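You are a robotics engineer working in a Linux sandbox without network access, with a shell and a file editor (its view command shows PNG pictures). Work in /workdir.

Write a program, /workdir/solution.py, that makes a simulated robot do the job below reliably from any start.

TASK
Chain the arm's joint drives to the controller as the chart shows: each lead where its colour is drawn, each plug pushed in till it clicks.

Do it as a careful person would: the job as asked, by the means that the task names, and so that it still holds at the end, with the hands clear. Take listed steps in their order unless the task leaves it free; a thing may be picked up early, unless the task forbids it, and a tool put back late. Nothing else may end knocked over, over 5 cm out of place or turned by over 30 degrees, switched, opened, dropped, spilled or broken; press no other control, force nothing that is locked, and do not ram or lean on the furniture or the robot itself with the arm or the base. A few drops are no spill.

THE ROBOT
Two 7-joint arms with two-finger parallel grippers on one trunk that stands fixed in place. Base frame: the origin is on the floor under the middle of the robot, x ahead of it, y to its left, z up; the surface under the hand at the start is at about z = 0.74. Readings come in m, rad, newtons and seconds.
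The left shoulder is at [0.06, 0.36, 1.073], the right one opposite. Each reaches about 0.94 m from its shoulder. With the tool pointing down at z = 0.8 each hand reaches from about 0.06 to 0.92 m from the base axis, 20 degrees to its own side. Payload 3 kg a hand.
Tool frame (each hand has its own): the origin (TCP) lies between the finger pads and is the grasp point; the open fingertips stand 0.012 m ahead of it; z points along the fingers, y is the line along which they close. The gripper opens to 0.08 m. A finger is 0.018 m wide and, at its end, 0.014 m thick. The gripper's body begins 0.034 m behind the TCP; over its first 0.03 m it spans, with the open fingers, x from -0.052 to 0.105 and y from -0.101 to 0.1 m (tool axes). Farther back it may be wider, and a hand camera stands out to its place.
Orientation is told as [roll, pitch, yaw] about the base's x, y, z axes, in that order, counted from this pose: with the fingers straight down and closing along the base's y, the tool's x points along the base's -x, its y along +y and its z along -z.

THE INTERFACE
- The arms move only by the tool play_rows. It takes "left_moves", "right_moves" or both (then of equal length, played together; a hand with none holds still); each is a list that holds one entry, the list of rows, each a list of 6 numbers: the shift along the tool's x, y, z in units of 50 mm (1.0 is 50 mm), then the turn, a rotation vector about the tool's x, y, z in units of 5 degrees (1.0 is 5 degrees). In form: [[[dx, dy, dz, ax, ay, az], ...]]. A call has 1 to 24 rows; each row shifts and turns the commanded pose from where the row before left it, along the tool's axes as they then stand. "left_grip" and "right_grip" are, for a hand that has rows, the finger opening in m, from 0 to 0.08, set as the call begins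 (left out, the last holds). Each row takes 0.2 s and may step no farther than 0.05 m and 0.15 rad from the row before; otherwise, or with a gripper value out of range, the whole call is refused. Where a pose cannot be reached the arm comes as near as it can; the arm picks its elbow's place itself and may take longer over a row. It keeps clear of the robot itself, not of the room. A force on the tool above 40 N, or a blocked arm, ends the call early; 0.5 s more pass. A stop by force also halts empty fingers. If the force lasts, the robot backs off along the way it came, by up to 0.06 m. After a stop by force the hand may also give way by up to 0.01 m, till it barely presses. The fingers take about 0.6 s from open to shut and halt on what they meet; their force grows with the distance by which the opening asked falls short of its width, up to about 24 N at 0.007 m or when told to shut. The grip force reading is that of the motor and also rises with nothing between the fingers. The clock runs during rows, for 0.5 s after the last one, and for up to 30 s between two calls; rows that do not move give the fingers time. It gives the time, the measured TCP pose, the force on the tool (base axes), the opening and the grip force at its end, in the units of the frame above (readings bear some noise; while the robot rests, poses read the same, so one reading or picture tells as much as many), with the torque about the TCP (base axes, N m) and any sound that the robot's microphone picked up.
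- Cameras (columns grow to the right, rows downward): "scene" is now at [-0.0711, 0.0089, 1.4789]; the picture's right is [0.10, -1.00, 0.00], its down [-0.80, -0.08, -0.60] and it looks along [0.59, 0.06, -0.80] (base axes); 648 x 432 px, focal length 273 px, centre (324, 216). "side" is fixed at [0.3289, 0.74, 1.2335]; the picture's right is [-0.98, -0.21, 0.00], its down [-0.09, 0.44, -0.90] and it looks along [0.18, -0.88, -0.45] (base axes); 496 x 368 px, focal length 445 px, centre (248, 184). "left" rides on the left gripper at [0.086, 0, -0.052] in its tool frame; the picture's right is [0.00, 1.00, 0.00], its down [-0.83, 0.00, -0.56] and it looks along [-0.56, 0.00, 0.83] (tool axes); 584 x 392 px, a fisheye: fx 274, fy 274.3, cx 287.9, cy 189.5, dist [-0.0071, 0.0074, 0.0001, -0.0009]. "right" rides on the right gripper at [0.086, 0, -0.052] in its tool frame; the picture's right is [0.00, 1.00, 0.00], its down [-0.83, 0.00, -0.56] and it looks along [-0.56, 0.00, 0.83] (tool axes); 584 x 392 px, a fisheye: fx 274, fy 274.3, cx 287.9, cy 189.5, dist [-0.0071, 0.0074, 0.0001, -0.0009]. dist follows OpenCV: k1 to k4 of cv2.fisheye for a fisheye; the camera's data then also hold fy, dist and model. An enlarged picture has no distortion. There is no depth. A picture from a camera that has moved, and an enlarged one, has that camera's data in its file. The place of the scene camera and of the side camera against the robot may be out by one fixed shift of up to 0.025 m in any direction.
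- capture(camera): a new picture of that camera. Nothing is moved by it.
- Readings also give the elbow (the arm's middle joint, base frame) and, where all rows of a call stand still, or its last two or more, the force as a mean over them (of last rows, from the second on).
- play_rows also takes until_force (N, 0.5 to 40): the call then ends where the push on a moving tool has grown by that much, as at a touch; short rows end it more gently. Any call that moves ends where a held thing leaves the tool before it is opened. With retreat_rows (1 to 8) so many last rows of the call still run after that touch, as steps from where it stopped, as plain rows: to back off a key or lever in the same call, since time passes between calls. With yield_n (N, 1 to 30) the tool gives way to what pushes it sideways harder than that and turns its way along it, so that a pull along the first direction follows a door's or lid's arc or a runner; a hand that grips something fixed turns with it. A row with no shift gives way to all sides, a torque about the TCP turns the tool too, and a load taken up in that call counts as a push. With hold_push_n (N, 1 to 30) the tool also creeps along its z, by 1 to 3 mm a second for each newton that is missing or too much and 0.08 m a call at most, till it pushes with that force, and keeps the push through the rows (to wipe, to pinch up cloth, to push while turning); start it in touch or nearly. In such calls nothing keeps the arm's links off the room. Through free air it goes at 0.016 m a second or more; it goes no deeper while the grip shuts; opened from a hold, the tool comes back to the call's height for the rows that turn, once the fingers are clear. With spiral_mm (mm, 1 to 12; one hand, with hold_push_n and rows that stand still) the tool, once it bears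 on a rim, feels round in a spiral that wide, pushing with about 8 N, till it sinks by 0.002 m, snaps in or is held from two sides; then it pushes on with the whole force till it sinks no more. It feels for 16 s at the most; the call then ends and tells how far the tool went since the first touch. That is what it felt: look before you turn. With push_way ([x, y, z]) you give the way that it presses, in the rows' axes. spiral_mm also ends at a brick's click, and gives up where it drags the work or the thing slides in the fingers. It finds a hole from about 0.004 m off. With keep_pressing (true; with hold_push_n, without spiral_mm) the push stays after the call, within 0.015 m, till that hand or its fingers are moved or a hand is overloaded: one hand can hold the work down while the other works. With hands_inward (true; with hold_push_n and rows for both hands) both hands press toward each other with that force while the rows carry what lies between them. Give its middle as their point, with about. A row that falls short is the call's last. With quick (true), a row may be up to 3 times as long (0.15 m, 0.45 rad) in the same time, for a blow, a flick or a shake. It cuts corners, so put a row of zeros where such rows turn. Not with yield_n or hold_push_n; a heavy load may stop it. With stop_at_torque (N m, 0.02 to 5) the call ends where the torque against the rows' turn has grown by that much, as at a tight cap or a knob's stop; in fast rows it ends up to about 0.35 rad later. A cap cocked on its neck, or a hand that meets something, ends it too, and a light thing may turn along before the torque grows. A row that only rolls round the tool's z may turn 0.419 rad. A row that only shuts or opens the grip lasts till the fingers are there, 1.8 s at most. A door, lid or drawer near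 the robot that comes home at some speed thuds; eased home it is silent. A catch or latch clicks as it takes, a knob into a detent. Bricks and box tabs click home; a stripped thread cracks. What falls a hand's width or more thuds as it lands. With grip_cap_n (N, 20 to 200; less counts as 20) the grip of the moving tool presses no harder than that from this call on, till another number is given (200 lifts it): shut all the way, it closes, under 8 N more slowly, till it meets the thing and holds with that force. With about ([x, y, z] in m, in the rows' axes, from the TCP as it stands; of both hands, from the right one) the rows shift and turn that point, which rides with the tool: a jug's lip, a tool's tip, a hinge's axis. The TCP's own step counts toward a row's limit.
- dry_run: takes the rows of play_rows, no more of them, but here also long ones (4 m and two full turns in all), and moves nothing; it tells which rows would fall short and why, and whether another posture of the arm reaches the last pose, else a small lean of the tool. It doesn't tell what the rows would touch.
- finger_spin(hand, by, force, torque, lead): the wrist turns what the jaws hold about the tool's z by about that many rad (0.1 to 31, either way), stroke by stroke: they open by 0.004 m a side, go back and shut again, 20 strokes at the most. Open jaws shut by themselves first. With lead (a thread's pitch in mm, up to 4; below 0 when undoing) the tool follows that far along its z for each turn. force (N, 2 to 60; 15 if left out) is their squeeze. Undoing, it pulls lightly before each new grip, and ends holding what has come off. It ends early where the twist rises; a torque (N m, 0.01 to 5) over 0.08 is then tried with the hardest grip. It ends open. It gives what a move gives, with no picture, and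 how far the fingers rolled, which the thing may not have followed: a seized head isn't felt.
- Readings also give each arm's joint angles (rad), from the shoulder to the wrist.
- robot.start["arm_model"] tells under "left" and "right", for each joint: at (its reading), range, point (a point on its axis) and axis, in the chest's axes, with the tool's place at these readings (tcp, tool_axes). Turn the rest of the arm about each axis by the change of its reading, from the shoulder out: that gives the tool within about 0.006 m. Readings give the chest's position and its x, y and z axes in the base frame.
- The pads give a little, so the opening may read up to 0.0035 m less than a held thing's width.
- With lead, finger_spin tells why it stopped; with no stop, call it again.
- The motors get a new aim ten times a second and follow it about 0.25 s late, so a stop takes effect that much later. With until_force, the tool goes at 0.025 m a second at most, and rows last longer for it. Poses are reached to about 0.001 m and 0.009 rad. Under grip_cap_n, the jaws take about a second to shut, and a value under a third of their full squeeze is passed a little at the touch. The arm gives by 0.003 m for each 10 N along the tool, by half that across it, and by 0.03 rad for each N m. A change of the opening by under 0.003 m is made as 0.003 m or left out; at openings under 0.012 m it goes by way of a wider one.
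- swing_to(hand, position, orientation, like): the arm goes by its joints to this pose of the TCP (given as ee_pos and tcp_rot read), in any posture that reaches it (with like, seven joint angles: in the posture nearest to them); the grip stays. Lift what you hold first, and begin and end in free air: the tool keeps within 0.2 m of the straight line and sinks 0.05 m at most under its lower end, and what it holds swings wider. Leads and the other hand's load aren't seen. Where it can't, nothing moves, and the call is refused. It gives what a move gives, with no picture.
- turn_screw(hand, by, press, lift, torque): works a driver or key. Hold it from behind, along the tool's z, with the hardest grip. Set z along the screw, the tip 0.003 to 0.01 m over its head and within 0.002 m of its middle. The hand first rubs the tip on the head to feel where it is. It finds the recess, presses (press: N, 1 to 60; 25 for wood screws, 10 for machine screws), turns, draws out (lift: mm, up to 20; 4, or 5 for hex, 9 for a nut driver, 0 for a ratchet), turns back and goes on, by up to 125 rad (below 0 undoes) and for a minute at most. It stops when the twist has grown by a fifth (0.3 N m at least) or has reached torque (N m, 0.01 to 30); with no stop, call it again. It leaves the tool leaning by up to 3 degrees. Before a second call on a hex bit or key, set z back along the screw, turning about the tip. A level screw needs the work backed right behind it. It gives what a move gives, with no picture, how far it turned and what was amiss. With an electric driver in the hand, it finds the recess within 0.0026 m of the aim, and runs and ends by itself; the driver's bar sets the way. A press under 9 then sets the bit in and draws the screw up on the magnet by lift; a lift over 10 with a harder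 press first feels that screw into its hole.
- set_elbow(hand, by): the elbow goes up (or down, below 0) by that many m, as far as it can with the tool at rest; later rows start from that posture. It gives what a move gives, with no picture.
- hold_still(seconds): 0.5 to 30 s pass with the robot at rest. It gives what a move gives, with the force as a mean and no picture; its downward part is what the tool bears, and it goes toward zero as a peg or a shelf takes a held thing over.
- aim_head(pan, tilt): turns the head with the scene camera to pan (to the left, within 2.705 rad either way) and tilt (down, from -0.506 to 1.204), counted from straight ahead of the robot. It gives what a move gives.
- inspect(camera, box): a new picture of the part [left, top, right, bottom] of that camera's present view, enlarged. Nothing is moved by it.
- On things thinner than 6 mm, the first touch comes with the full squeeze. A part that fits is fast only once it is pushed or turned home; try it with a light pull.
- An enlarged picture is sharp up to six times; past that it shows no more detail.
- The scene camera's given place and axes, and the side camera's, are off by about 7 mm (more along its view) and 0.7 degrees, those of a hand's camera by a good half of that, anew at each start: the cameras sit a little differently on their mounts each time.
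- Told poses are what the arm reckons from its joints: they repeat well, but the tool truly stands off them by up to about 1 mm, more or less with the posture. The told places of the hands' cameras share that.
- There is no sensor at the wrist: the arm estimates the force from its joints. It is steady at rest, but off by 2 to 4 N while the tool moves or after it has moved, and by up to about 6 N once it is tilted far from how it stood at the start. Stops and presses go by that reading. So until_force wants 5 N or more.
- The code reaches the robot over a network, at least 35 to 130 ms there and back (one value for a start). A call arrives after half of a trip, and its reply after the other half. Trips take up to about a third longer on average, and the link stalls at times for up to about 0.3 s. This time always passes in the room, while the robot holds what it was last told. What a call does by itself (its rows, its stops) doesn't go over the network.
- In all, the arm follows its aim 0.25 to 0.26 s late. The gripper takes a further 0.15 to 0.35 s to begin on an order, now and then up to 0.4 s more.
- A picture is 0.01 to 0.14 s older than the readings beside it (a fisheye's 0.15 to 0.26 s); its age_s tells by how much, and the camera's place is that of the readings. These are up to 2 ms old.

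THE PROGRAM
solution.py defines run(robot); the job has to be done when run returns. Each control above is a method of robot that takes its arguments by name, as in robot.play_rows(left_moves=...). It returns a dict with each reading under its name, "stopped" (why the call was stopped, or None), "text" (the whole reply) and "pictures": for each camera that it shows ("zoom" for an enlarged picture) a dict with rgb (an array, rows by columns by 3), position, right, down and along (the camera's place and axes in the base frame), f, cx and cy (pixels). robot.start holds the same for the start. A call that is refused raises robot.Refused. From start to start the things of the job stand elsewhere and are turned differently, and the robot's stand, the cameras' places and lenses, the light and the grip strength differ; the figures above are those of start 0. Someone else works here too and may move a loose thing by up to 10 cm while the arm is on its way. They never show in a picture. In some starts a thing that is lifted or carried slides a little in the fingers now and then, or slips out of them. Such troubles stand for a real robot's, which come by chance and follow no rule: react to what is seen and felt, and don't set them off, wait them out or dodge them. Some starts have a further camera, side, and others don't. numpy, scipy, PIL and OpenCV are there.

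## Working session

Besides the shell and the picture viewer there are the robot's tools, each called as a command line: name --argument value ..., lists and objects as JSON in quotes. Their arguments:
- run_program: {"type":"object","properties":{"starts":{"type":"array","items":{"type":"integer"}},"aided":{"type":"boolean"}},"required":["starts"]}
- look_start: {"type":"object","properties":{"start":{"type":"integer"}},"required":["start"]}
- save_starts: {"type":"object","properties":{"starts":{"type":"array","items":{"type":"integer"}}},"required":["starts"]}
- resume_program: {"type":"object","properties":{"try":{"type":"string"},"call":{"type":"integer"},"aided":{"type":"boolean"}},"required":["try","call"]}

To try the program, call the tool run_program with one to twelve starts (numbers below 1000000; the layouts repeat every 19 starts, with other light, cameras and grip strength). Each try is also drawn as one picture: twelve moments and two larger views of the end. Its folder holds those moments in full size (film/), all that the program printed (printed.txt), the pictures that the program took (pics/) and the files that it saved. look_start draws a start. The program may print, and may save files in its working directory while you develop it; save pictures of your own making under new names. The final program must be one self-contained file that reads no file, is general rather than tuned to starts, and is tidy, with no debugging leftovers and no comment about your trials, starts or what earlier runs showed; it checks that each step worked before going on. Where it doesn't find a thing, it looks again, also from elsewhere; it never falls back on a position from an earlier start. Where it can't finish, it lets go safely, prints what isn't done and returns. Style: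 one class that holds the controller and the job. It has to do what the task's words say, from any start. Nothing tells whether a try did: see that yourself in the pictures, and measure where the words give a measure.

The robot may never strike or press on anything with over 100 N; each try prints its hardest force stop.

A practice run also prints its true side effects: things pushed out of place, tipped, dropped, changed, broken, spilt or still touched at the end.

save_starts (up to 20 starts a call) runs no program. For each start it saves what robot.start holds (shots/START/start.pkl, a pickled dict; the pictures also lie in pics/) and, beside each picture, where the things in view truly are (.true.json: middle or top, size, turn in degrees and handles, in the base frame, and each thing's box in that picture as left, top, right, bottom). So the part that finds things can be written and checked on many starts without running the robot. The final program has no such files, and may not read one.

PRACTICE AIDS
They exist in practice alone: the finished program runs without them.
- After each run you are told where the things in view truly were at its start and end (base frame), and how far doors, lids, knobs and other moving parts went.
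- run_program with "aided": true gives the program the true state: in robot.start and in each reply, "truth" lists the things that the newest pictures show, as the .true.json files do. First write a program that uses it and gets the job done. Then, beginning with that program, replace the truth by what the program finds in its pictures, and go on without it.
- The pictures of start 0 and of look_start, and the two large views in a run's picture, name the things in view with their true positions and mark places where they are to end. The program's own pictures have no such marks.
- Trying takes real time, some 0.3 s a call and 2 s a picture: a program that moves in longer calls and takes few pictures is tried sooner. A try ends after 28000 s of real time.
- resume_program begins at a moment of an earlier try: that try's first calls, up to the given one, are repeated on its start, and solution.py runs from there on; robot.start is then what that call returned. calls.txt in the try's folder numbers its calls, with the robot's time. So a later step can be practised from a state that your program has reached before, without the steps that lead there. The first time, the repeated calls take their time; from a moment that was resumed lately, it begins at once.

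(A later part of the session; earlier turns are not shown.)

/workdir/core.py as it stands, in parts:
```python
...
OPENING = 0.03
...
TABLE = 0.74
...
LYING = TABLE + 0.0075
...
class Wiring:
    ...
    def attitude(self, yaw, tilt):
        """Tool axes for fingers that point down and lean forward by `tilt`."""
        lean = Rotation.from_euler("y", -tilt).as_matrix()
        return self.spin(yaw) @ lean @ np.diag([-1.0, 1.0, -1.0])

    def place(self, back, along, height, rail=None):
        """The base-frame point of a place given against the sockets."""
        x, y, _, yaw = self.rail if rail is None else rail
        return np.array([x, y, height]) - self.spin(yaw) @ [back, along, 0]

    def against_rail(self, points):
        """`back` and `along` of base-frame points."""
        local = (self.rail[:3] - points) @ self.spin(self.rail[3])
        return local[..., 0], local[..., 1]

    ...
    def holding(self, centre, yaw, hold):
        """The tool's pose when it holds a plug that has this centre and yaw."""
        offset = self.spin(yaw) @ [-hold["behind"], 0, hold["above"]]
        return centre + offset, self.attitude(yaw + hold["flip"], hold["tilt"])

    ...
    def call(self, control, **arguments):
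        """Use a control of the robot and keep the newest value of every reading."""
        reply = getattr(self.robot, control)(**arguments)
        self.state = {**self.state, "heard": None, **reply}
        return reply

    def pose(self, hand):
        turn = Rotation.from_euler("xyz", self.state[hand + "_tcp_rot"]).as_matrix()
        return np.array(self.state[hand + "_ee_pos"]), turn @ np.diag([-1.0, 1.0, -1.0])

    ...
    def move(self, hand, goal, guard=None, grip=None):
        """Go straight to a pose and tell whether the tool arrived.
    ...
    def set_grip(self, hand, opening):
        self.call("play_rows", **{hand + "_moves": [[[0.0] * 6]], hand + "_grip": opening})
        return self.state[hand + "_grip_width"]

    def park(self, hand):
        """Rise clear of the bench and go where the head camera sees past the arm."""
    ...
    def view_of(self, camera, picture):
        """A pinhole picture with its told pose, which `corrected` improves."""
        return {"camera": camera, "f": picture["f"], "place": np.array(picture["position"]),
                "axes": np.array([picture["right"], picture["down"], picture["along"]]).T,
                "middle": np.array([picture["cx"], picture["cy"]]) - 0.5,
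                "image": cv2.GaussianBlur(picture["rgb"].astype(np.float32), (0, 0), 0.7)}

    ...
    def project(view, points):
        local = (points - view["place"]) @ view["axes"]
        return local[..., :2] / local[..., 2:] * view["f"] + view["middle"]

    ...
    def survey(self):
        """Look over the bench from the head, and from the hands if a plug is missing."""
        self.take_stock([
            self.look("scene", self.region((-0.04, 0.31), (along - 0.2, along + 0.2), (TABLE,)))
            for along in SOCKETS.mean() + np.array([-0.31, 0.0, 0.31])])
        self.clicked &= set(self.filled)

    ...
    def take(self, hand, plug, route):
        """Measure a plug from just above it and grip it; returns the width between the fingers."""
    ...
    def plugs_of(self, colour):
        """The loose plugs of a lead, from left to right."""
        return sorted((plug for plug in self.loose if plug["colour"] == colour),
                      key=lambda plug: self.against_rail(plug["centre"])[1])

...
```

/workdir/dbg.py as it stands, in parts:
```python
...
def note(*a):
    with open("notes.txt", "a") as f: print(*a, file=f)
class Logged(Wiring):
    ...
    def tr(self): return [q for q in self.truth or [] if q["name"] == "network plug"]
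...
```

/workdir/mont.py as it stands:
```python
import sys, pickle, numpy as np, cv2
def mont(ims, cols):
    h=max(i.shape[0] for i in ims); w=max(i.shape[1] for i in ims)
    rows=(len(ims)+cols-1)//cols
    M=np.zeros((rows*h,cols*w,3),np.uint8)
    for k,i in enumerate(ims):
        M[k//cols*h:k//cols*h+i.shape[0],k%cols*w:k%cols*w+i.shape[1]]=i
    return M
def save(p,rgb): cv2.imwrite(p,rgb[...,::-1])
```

```bash
cd /workdir; cat > nv.sh <<'E'
#!/bin/bash
# compact notes: nv.sh <run dir>
sed -E 's/^(\[[^]]*\]).*/\1/; s/stopped in row 6 \((left|right) hand\): it sank.*//; s/; the commanded.*//; s/ stacked set\(\)//; s/the force on the tool changed by as much as was asked/GUARD/; s/ q[0-9]+//g' $1/notes.txt | grep -v '^   ! play_rows t=[0-9.]* heard=snap *$' | tr -d '\n' | sed -E 's/\[([0-9]+)s real/\n[\1s r/g; s/  +/ | /g' | cut -c1-${2:-420}; echo
E
chmod +x nv.sh; ./nv.sh runs/013_start0; ./nv.sh runs/013_start4 | head -24; ./nv.sh runs/013_start2 | sed -n '1p;10,14p'; python3 top.py runs/013_start4 :15
```

```text
calib left [-0.7 -1.1 -8.3 | 0. | 0. | -7.8] [202.66153 202.80057 186.03925]calib right [-2.6 | 0.9 -8.1 | 0. | 0. | 1.3] [195.39542 194.29184 177.15927]fit_rail [0, 1, 2, 5, 6, 7] [-0.4 | 0.4 -2.8 -0.4 -0. | -0.4 | 0.3 | 0.5 | 0.6 | 0.2 | 0.7 -0.5]rail [612.3 236.9 774.5 | -4.2] scene [ 2.8 -7.1 19.2 | 5.8 | 2.2 | 7.6]chart ['yellow', 'blue', 'red', 'green']
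[40s r 57s] plan red 5 SHIFT R(120,564 y-4 e-0,-1,0) to [115. 693.] haul 0.1 | take right R(120,564 y-4 e-1,-1,0) w 0.0163 z 0.7575 [0.047, 0.407, 0.024, 2.574, -0.026, 0.168, 0.183]
[84s r 145s] plan green 3 SEAT G(60,168 y0 e1,-1,-0) in 7 haul 0.1 | take right G(62,169 y0 e-1,-0,-0) w 0.0163 z 0.7566 [0.784, 0.74, -0.08, 1.92, -1.063, 0.288, 1.738] | push True back 28.2 along -0.9 z +9.5 [0.0087, 0.0002, 0.0007] w 0.0163
[143s r 277s] plan green 3 stacked {('green', 'yellow')} SHIFT G(172,392 y62 e1,-4,-1 t89 h23) to [ 85. 445.] haul 0.0 | take right G(174,391 y62 e-4,0,1) w 0.0163 z 0.7573 [0.445, 0.405, 0.04, 2.58, -0.075, 0.159, -0.538]
[176s r 340s] plan blue 1 SEAT B(173,90 y-29 e2,1,0) in 3 haul 0.1 | ! play_rows t=185.8 heard=None None SHORT | miss left [0.425 0.153 0.757] err [ 0.8 | 0.3 22.5] {'guard': 8} [0.531, 0.466, -0.016, 2.8, -0.005, -0.572, 0.0] | take left B(175,90 y-29 e0,-0,0) w 0.03 z 0.7792 [0.531, 0.466, -0.016, 2.8, -0.005, -0.572, 0.0] | SETBACK the arm fell short
[192s r 361s] plan blue 1 SEAT B(174,89 y-30 e1,1,-1) in 3 haul 0.1 | ! play_rows t=204.0 heard=None None SHORT | miss left [0.425 0.153 0.757] err [ 0.3 -0.3 19.8] {'guard': 8} [0.454, 0.473, 0.068, 2.793, 0.047, -0.567, -0.061] | take left B(175,90 y-30 e0,0,-0) w 0.03 z 0.7765 [0.454, 0.473, 0.068, 2.793, 0.047, -0.567, -0.061] | SETBACK the arm fell short
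[210s r 383s] plan blue 1 SEAT B(173,90 y-30 e2,2,-0) in 3 haul 0.1 | ! play_rows t=220.7 heard=None None SHORT | miss left [0.425 0.153 0.757] err [ 1.6 -1. | 16.9] {'guard': 8} [0.494, 0.485, 0.016, 2.784, 0.0, -0.571, -0.021] | take left B(175,90 y-30 e0,0,-0) w 0.03 z 0.7736 [0.494, 0.485, 0.016, 2.784, 0.0, -0.571, -0.021] | SETBACK the arm fell short
[227s r 402s] plan blue 1 SEAT B(173,90 y-30 e1,2,-0) in 3 haul 0.1 | ! play_rows t=237.0 heard=None None SHORT | miss left [0.425 0.154 0.757] err [ 0.6 | 0.2 23.8] {'guard': 8} [0.492, 0.463, 0.026, 2.803, 0.017, -0.578, -0.028] | take left B(175,90 y-30 e-0,0,-0) w 0.03 z 0.7805 [0.492, 0.463, 0.026, 2.803, 0.017, -0.578, -0.028] | SETBACK the arm fell short
[244s r 423s] plan blue 1 SEAT B(174,89 y-30 e1,1,-1) in 3 haul 0.1 | take left B(175,90 y-30 e1,1,-0) w 0.0163 z 0.7570 [-1.206, -0.97, 2.112, 2.571, 2.318, 0.651, -1.538] | push True back 27.2 along -0.6 z +9.7 [0.0094, -0.0001, 0.0008] w 0.0163
[300s r 535s] plan blue 1 SEAT B(104,118 y43 e1,-1,1) in 2 haul 0.0 | take left B(106,119 y43 e-1,-0,-1) w 0.0163 z 0.7568 [1.14, 0.602, -0.546, 2.34, -0.653, 0.258, 2.068] | push True back 29.0 along -0.5 z +9.3 [0.0076, 0.0002, 0.0003] w 0.0163
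[334s r 595s] plan yellow 0 SEAT Y(71,314 y5 e1,-1,1) in 0 haul -0.1 | take left Y(71,314 y5 e-0,-1,0) w 0.0163 z 0.7571 [1.307, 0.834, -0.52, 1.995, -0.129, 0.159, 1.197] | push True back 28.9 along -0.4 z +8.9 [0.0079, 0.0, -0.0001] w 0.0163
[390s r 709s] plan yellow 0 SHIFT Y(106,127 y-45 e1,1,-1) to [ 85. 101.] haul 0.0 | take left Y(107,127 y-44 e1,0,0) w 0.0163 z 0.7581 [1.019, 0.585, -0.422, 2.279, 0.641, 0.391, -0.716]
[423s r 764s] plan green 3 SEAT G(63,429 y18 e0,-1,-0) in 6 haul 0.0 | take right G(65,429 y18 e-2,0,1) w 0.0163 z 0.7567 [0.422, 0.6, -0.11, 2.536, -0.119, -0.447, 0.145] | push True back 28.5 along -1.1 z +8.8 [0.0102, 0.0002, 0.0] w 0.0163
[461s r 826s] plan yellow 0 SEAT Y(75,106 y-29 e1,0,-1) in 1 haul 0.0 | take left Y(76,106 y-28 e1,-1,-1) w 0.0163 z 0.7575 [0.295, 0.614, 0.18, 2.492, 0.18, -0.415, -0.26] | push True back 28.3 along -0.6 z +9.5 [0.0114, 0.0007, 0.0009] w 0.0163
[500s r 890s] plan red 2 SEAT R(133,601 y8 e-1,-1,0) in 4 haul -0.1 | take right R(134,601 y8 e-2,-0,0) w 0.0163 z 0.7570 [-1.778, -0.874, 2.117, 2.62, 2.32, 0.681, -1.768] | push True back 29.2 along -0.6 z +9.2 [0.0075, 0.0002, 0.0003] w 0.0163
[560s r 1010s] plan red 2 SEAT R(112,420 y-47 e1,0,-1) in 5 haul 0.0 | take right R(113,420 y-47 e0,-0,-1) w 0.0163 z 0.7569 [1.208, 0.604, -0.696, 2.471, -0.576, 0.147, 2.014] | push True back 27.8 along -0.9 z +9.2 [0.0089, 0.0, 0.0002] w 0.0163
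[599s r 1077s]

calib left [-0.4 | 0.9 | 1.6 | 0. | 0. | 5.7] [158.09567 155.04778 144.5119 ]calib right [ 1.8 | 0.7 -8.1 | 0. | 0. | -6.4] [176.14792 170.86038 160.052 | ]fit_rail [2, 1, 0, 5, 6, 7] [ 0.8 | 0.6 | 0.5 | 0.4 | 2.2 -0.3 -2.5 -1.2 -2. | -0.5 -0.2 | 0.6]rail [658.5 236.7 774.3 | 5.9] scene [ 1.3 -0.4 20.6 -0.7 | 0.8 -5.7]chart ['yellow', 'blue', 'red', 'green']
[43s r 58s] plan green 4 SHIFT G(163,247 y1 e-1,-2,0) to [ 115. -157.] haul -0.1 | take left G(164,247 y0 e-1,1,1) w 0.0162 z 0.7575 [0.506, 0.637, 0.182, 2.087, -0.253, 0.435, 0.897]
[100s r 184s] plan yellow 0 stacked {('green', 'blue')} SEAT Y(51,340 y4 e0,-2,2) in 0 haul -0.1 | take left Y(53,340 y2 e-3,-1,0) w 0.0162 z 0.7573 [0.684, 0.873, 0.033, 1.667, -0.93, 0.41, 1.569] | push True back 28.3 along -0.9 z +9.6 [0.0108, 0.0004, 0.0012] w 0.0162
[158s r 310s] plan yellow 0 stacked {('green', 'blue')} SEAT Y(100,129 y-43 e-0,-1,-1) in 1 haul 0.0 | take left Y(101,128 y-42 e-2,-1,-0) w 0.0162 z 0.7566 [0.098, 0.665, 0.339, 2.393, 0.103, -0.309, -0.517] | push True back 27.9 along -0.9 z +9.1 [0.0079, 0.0004, 0.0005] w 0.0162
[200s r 382s] plan red 2 stacked {('green', 'blue')} SEAT R(165,461 y32 e-1,-3,-2) in 4 haul -0.1 | take right R(168,459 y33 e-0,-0,1) w 0.0162 z 0.7562 [0.482, 0.468, -0.094, 2.377, 2.429, 0.197, -2.594] | push True back 27.6 along -1.5 z +9.0 [0.0125, 0.0012, -0.0002] w 0.0162
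[259s r 503s] plan red 2 stacked {('green', 'blue')} SEAT R(101,417 y-42 e2,-1,-0) in 5 haul 0.0 | take right R(103,416 y-42 e-1,-1,0) w 0.0162 z 0.7558 [0.864, 0.607, -0.464, 2.281, -0.846, 0.23, 2.063] | push True back 29.0 along -1.5 z +12.5 [0.0127, 0.0021, 0.0041] w 0.0162
[298s r 573s] plan green 3 stacked {('green', 'blue')} SEAT G(165,-38 y-24 e-1,-1,0 t85 h20) in 7 haul 0.1 | take right G(164,-38 y-24 e0,0,-1 t85 h20) w 0.0162 z 0.7563 [0.937, 1.164, 0.222, 1.08, -0.798, 1.014, 1.922] | push True back 28.7 along -0.9 z +8.3 [0.0086, 0.0002, -0.0011] w 0.0162
[368s r 717s] plan green 3 SHIFT G(112,409 y41 e-1,-2,0) to [ 85. 435.] haul 0.0 | take right G(113,407 y41 e-0,-0,0) w 0.0162 z 0.7577 [0.307, 0.539, 0.052, 2.276, -0.075, 0.328, -0.298]
[401s r 771s] plan green 3 SEAT G(70,432 y21 e-0,-2,-1) in 6 haul 0.0 | take right G(71,430 y21 e-0,-1,-0) w 0.0162 z 0.7566 [0.19, 0.634, 0.11, 2.414, 0.049, -0.351, -0.162] | push True back 28.9 along -1.3 z +9.3 [0.0076, 0.0008, 0.0004] w 0.0162
[442s r 835s] plan blue 1 SHIFT B(196,-85 y81 e-2,1,-0) to [ 85. 246.] haul 0.1 | ! play_rows t=452.2 heard=None stopped in row 5 (left hand): GUARD | miss left [0.462 0.321 0.758] err [-0.1 | 0.2 | 9.9] {'guard': 8} [-0.042, 0.342, 0.089, 2.663, -0.232, 0.141, 1.702] | take left B(230,-91 y59 e-2,-0,-0) B(195,-85 y81 e-2,0,-0) w 0.0302 z 0.7674 [-0.042, 0.342, 0.089, 2.663, -0.232, 0.141, 1.702] | SETBACK stopped in
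[459s r 856s] plan blue 1 SHIFT B(196,-85 y81 e-3,1,-0) to [ 85. 246.] haul 0.1 | ! play_rows t=469.1 heard=None stopped in row 5 (left hand): GUARD | miss left [0.463 0.321 0.758] err [-0.1 -0.1 | 9.8] {'guard': 8} [-0.059, 0.344, 0.101, 2.662, -0.248, 0.141, 1.707] | take left B(230,-91 y59 e-2,-0,-0) B(195,-85 y81 e-2,-0,-0) w 0.0302 z 0.7673 [-0.059, 0.344, 0.101, 2.662, -0.248, 0.141, 1.707] | SETBACK stopped in
[476s r 877s] plan blue 1 SHIFT B(196,-85 y81 e-2,1,-0) to [ 85. 246.] haul 0.1 | ! play_rows t=485.9 heard=None stopped in row 5 (left hand): GUARD | miss left [0.463 0.321 0.758] err [-0.1 | 0.5 | 9.7] {'guard': 8} [-0.073, 0.344, 0.112, 2.658, -0.264, 0.148, 1.716] | take left B(230,-91 y60 e-2,-0,0) B(195,-85 y81 e-2,-0,-0) w 0.0302 z 0.7672 [-0.073, 0.344, 0.112, 2.658, -0.264, 0.148, 1.716] | SETBACK stopped in
[492s r 899s] plan blue 1 SHIFT B(196,-85 y81 e-2,1,-0) to [ 85. 246.] haul 0.1 | ! play_rows t=502.9 heard=None stopped in row 5 (left hand): the force on the tool passed its limit at 40 N (the readings are from after the stop) | miss left [0.463 0.321 0.758] err [ 0.3 -0. | 9.6] {'guard': 8} [-0.079, 0.346, 0.113, 2.656, -0.291, 0.15, 1.738] | take left B(230,-92 y59 e-1,-1,-0) B(195,-85 y81 e-2,-0,-0) w 0.0302 z 0
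[509s r 919s] plan blue 1 SHIFT B(196,-85 y81 e-2,1,-0) to [ 85. 246.] haul 0.1 | ! play_rows t=520.9 heard=None stopped in row 5 (left hand): GUARD | miss left [0.463 0.321 0.758] err [0.3 0.2 9.4] {'guard': 8} [-0.094, 0.347, 0.129, 2.655, -0.283, 0.155, 1.735] | take left B(231,-92 y59 e-1,-1,-0) B(195,-85 y81 e-2,-0,-0) w 0.0302 z 0.7669 [-0.094, 0.347, 0.129, 2.655, -0.283, 0.155, 1.735] | SETBACK stopped in row
[527s r 940s] plan blue 1 SHIFT B(196,-85 y81 e-2,1,-0) to [ 85. 246.] haul 0.1 | ! play_rows t=537.3 heard=None stopped in row 5 (left hand): GUARD | miss left [0.462 0.321 0.758] err [0.6 0.7 9.4] {'guard': 8} [-0.105, 0.347, 0.133, 2.656, -0.293, 0.15, 1.737] | take left B(231,-92 y59 e-2,-0,-0) B(195,-85 y81 e-2,0,-0) w 0.0302 z 0.7669 [-0.105, 0.347, 0.133, 2.656, -0.293, 0.15, 1.737] | SETBACK stopped in row 5 
[544s r 960s] plan blue 1 SHIFT B(196,-85 y81 e-3,1,-0) to [ 85. 246.] haul 0.1 | ! play_rows t=554.6 heard=None stopped in row 5 (left hand): GUARD | miss left [0.463 0.321 0.758] err [ 0.7 -0.5 | 9.6] {'guard': 8} [-0.093, 0.347, 0.124, 2.653, -0.319, 0.155, 1.768] | take left B(231,-92 y60 e-1,-0,0) B(195,-85 y81 e-2,0,-0) w 0.0302 z 0.7671 [-0.093, 0.347, 0.124, 2.653, -0.319, 0.155, 1.768] | SETBACK stopped in r
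[561s r 981s] plan blue 1 SHIFT B(196,-85 y81 e-2,1,-0) to [ 85. 246.] haul 0.1 | ! play_rows t=571.3 heard=None stopped in row 5 (left hand): GUARD | miss left [0.463 0.321 0.758] err [0.1 0.5 9.5] {'guard': 8} [-0.101, 0.346, 0.129, 2.658, -0.309, 0.143, 1.752] | take left B(231,-91 y60 e-2,-0,0) B(195,-85 y81 e-2,0,-0) w 0.0302 z 0.7670 [-0.101, 0.346, 0.129, 2.658, -0.309, 0.143, 1.752] | SETBACK stopped in row 5
[578s r 1001s] plan blue 1 SHIFT B(196,-85 y81 e-2,1,-1) to [ 85. 246.] haul 0.1 | ! play_rows t=588.0 heard=None stopped in row 5 (left hand): GUARD | miss left [0.463 0.32 | 0.758] err [-0. | -0.6 | 9.6] {'guard': 8} [-0.098, 0.347, 0.129, 2.656, -0.323, 0.15, 1.766] | take left B(231,-91 y59 e-2,-1,0) B(195,-84 y81 e-3,0,-0) w 0.0302 z 0.7671 [-0.098, 0.347, 0.129, 2.656, -0.323, 0.15, 1.766] | SETBACK stopped in 
[594s r 1022s] plan blue 1 SHIFT B(196,-85 y81 e-2,1,-1) to [ 85. 246.] haul 0.1 | ! play_rows t=604.7 heard=None stopped in row 5 (left hand): GUARD | miss left [0.463 0.32 | 0.758] err [0.6 0.1 9.5] {'guard': 8} [-0.126, 0.349, 0.152, 2.653, -0.314, 0.155, 1.761] | take left B(231,-91 y59 e-2,-1,1) B(195,-84 y81 e-3,0,-0) w 0.0302 z 0.7670 [-0.126, 0.349, 0.152, 2.653, -0.314, 0.155, 1.761] | SETBACK stopped in row
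[611s r 1043s] plan blue 1 SHIFT B(196,-85 y81 e-2,1,-0) to [ 85. 246.] haul 0.1 | ! play_rows t=622.9 heard=None stopped in row 5 (left hand): GUARD | miss left [0.463 0.321 0.758] err [0.4 0.4 9.6] {'guard': 8} [-0.155, 0.351, 0.173, 2.651, -0.339, 0.164, 1.765] | take left B(231,-92 y60 e-2,-0,0) B(195,-85 y81 e-2,0,-0) w 0.0302 z 0.7671 [-0.155, 0.351, 0.173, 2.651, -0.339, 0.164, 1.765] | SETBACK stopped in row 
[630s r 1066s] plan blue 1 SHIFT B(195,-84 y81 e-3,0,-0) to [ 85. 246.] haul 0.1 | ! play_rows t=640.5 heard=None stopped in row 5 (left hand): GUARD | miss left [0.463 0.321 0.758] err [0.5 0. | 9.9] {'guard': 8} [-0.147, 0.351, 0.162, 2.653, -0.372, 0.154, 1.801] | take left B(231,-92 y60 e-2,-0,0) B(195,-85 y81 e-2,0,-0) w 0.0302 z 0.7674 [-0.147, 0.351, 0.162, 2.653, -0.372, 0.154, 1.801] | SETBACK stopped in row
[647s r 1088s]

calib left [ 3.6 | 0.6 | 0.6 | 0. | 0. | -4.7] [178.305 | 175.27518 154.12025]calib right [ | 5.7 | -0.6 | 5.4 | 0. | 0. | -10.3] [159.2306 | 156.8999 | 137.59683]fit_rail [0, 1, 2, 5, 6, 7] [ 1. | 0.2 -0.1 -0.1 | 0.2 | 0.1 -0.8 | 0.1 -0.6 | 0. | 0.3 -0.4]rail [710.2 286.5 774.6 | 1.6] scene [ 2. | -3.8 10.6 | 2.6 | 4.3 | 0.2]chart ['yellow', 'blue', 'red', 'green']
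[401s r 768s] plan blue 1 SEAT B(98,121 y41 e-0,-2,1) in 2 haul 0.0 | take left B(99,121 y40 e-2,-1,-1) w 0.0161 z 0.7571 [0.592, 0.646, -0.223, 2.101, -0.941, 0.34, 2.014] | push True back 27.3 along -1.5 z +9.2 [0.0125, 0.0023, -0.0002] w 0.0164
[436s r 830s] plan yellow 0 SEAT Y(134,607 y7 e2,-3,1) in 0 haul -0.1 | no hand SHIFT Y(134,607 y7 e2,-3,1) to [85. | 0.] haul -0.1 | SETBACK no hand can take the plug
[436s r 852s] plan yellow 0 SEAT Y(135,607 y7 e1,-3,1) in 0 haul -0.1 | no hand SHIFT Y(135,607 y7 e1,-3,1) to [85. | 0.] haul -0.1 | SETBACK no hand can take the plug
[436s r 873s] plan yellow 0 SEAT Y(135,607 y7 e2,-3,1) in 0 haul -0.1 | no hand SHIFT Y(135,607 y7 e2,-3,1) to [85. | 0.] haul -0.1 | SETBACK no hand can take the plug
[436s r 895s] plan yellow 0 SEAT Y(135,607 y7 e1,-3,1) in 0 haul -0.1 | no hand SHIFT Y(135,607 y7 e1,-3,1) to [85. | 0.] haul -0.1 | SETBACK no hand can take the plug
21 10
```

View /workdir/view/m1.png

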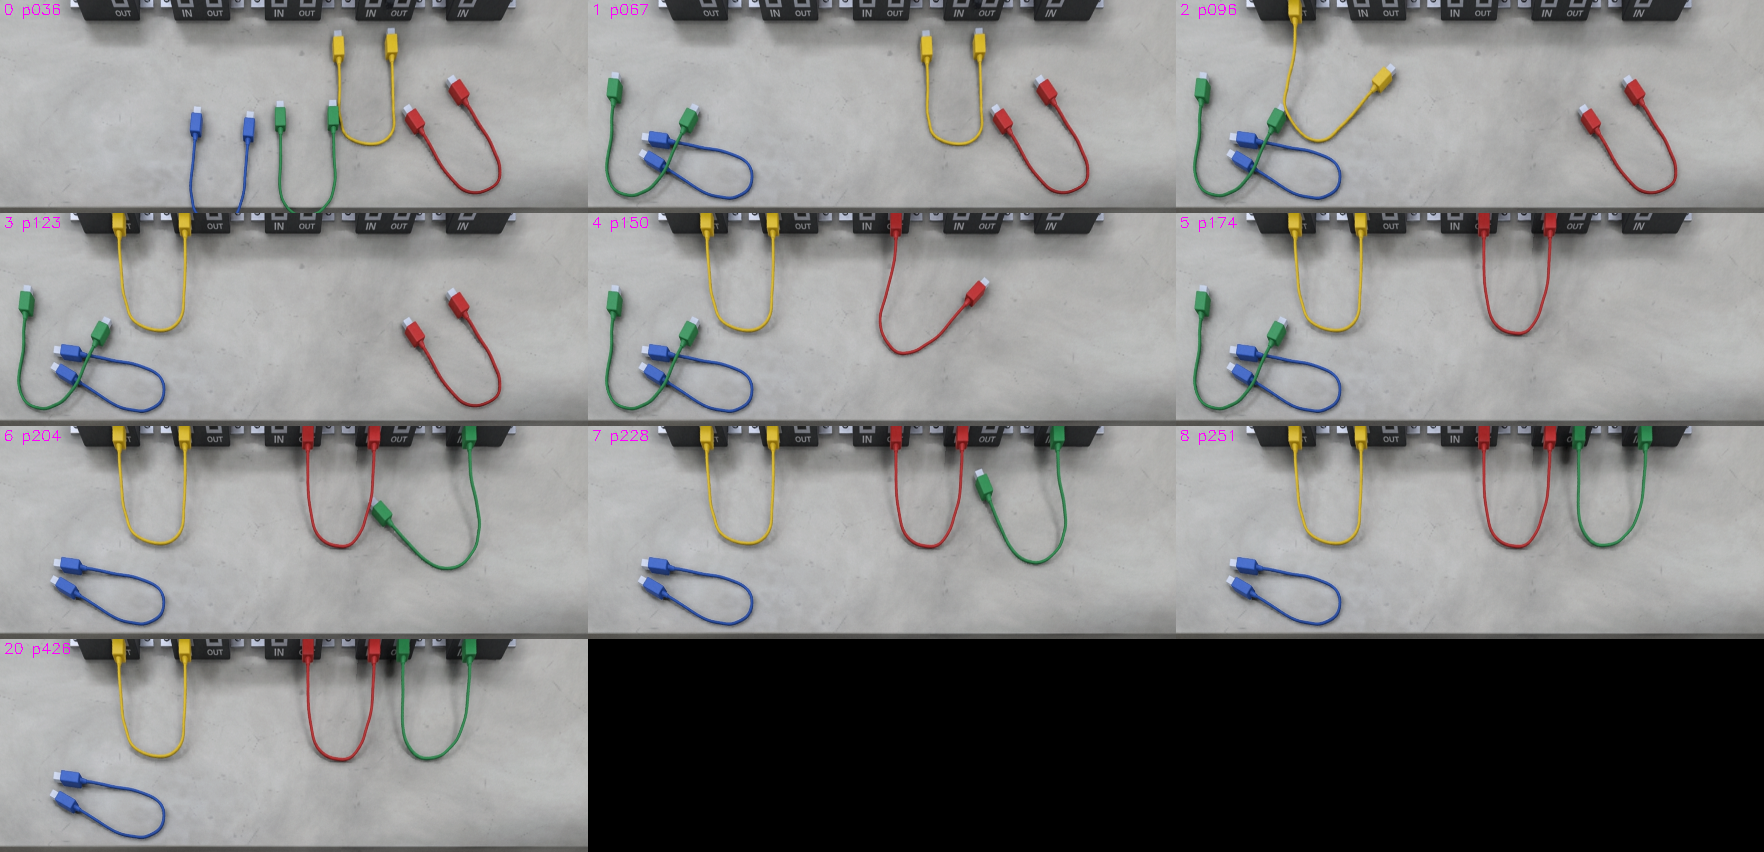

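```bash
cd /workdir; cat > exp2.py <<'E'

class Exp(Logged):
    def snap(self, tag, at):
        r = self.call("capture", camera="side")
        v = self.view_of("side", r["pictures"]["side"]); u = self.project(v, at)
        self.call("inspect", camera="side", box=[int(k) for k in np.clip(np.r_[u-[150,110], u+[150,110]], 0, [496,368,496,368])])
        note("   SNAP", tag, *["%d,%d,%d y%d t%d |" % (*(np.array(self.against_rail(np.array(q["centre"])))*1e3), q["centre"][2]*1e3-740, q["yaw"]+90, q["tilt"]) for q in self.tr() if self.against_rail(np.array(q["centre"]))[1] < .17])
    def fly(self, idx, H, along):
        self.survey(); plug = self.plugs_of("blue")[idx]; h = "left"
        hold = {"behind": 0.0, "above": .010, "tilt": 0, "flip": 0}
        route = self.route(plug, self.place(.1, along, LYING), 0, hold, 0)
        self.take(h, plug, route); b, a = self.against_rail(plug["centre"])
        P = lambda b, a, z, yaw=0: self.holding(self.place(b, a, z), yaw, hold)
        self.move(h, P(b, a, TABLE+.05, plug["yaw"]), guard=10)
        self.move(h, P(.12, a, TABLE+H), guard=10); self.snap("up%.2f" % H, self.place(.15, a, TABLE+.17))
        self.move(h, P(.12, along, TABLE+H), guard=10); self.snap("over", self.place(.15, along, TABLE+.17))
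        self.move(h, P(.1, along, TABLE+.12), guard=10); self.snap("half", self.place(.15, along, TABLE+.1))
        self.move(h, P(.1, along, LYING+.001), guard=10); self.set_grip(h, OPENING); self.park(h)
    def mid(self, along):
        self.survey(); h = "left"; pl = self.plugs_of("blue"); m = (pl[0]["centre"]+pl[1]["centre"])/2
        X = self.spread["blue"]; d = np.linalg.norm(X-m, axis=1); c = X[d > d.max()-.005].mean(0)
        N = X[np.linalg.norm(X-c, axis=1) < .014]; c = N.mean(0); t = np.linalg.svd(N-c)[2][0]; yaw = np.arctan2(t[1], t[0]); yaw = yaw-np.pi if yaw > 0 else yaw
        c[2] = TABLE+.0135; R = self.attitude(yaw, 0)
        self.move(h, (c+[0, 0, .22], R), grip=.025); self.move(h, (c+[0, 0, .04], R)); self.move(h, (c, R), guard=8)
        note("   cord w", self.set_grip(h, 0), np.degrees(yaw), self.pose(h)[0])
        R2 = self.attitude(-np.pi/2, 0); a = self.against_rail(c)[1]
        self.move(h, (self.place(.2, a, TABLE+.1), R), guard=10); self.snap("mid.1", self.place(.15, a, TABLE+.1))
        self.move(h, (self.place(.2, a, TABLE+.22), R2), guard=10); self.snap("mid.22", self.place(.15, a, TABLE+.1))
        self.move(h, (self.place(.2, along, TABLE+.22), R2), guard=10)
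        self.move(h, (self.place(.25, along, TABLE+.015), R2), guard=10); self.set_grip(h, .025); self.park(h)
    def wire(self):
        self.fly(0, .22, -.15); self.fly(1, .30, .08); self.fly(0, .38, -.15); self.fly(1, .38, .08); self.mid(-.1); self.mid(.04); self.survey()
def run(robot):
    try: Exp(robot).run()
    except Exception: note(_tb.format_exc()); raise
E
cat core.py dbg.py exp2.py > solution.py
```

```text
(no output)
```

run_program --starts '[5]' --aided true

```text
start 5: the program ran to its end; ended at 65 s after 47 calls; force stops 0; side effects: none; picture: runs/014_start5/film.png
truly, at the start (base frame, m): network lead middle [0.5, -0.128, 0.743]; network plug middle [0.573, -0.052, 0.747], turned -67.0 degrees; network plug middle [0.606, -0.129, 0.747], turned -67.0 degrees; network lead middle [0.51, 0.212, 0.743]; network plug middle [0.614, 0.23, 0.747], turned -104.0 degrees; network plug middle [0.594, 0.148, 0.747], turned -104.0 degrees; network lead middle [0.426, -0.302, 0.743]; network plug middle [0.506, -0.234, 0.747], turned -73.0 degrees; network plug middle [0.53, -0.314, 0.747], turned -73.0 degrees; network lead middle [0.497, 0.04, 0.743]; network plug middle [0.592, 0.085, 0.747], turned -88.0 degrees; network plug middle [0.594, 0.001, 0.747], turned -88.0 degrees; wiring chart middle [0.874, -0.022, 0.873], turned -91.0 degrees
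truly, at the end (base frame, m): network lead middle [0.5, -0.128, 0.743]; network plug middle [0.573, -0.052, 0.747], turned -67.0 degrees; network plug middle [0.606, -0.129, 0.747], turned -67.0 degrees; network lead middle [0.51, 0.212, 0.743]; network plug middle [0.614, 0.23, 0.747], turned -104.0 degrees; network plug middle [0.594, 0.148, 0.747], turned -104.0 degrees; network lead middle [0.426, -0.302, 0.743]; network plug middle [0.506, -0.234, 0.747], turned -73.0 degrees; network plug middle [0.53, -0.314, 0.747], turned -73.0 degrees; network lead middle [0.497, 0.04, 0.743]; network plug middle [0.592, 0.085, 0.747], turned -88.0 degrees; network plug middle [0.594, 0.001, 0.747], turned -88.0 degrees; wiring chart middle [0.874, -0.022, 0.873], turned -91.0 degrees
Stopped: stopped in row 4 (left hand): the force on the tool changed by as much as was asked; the commanded pose now lies on the row's line, as far along as the tool got
Not plugged in: yellow, blue, red, green
```

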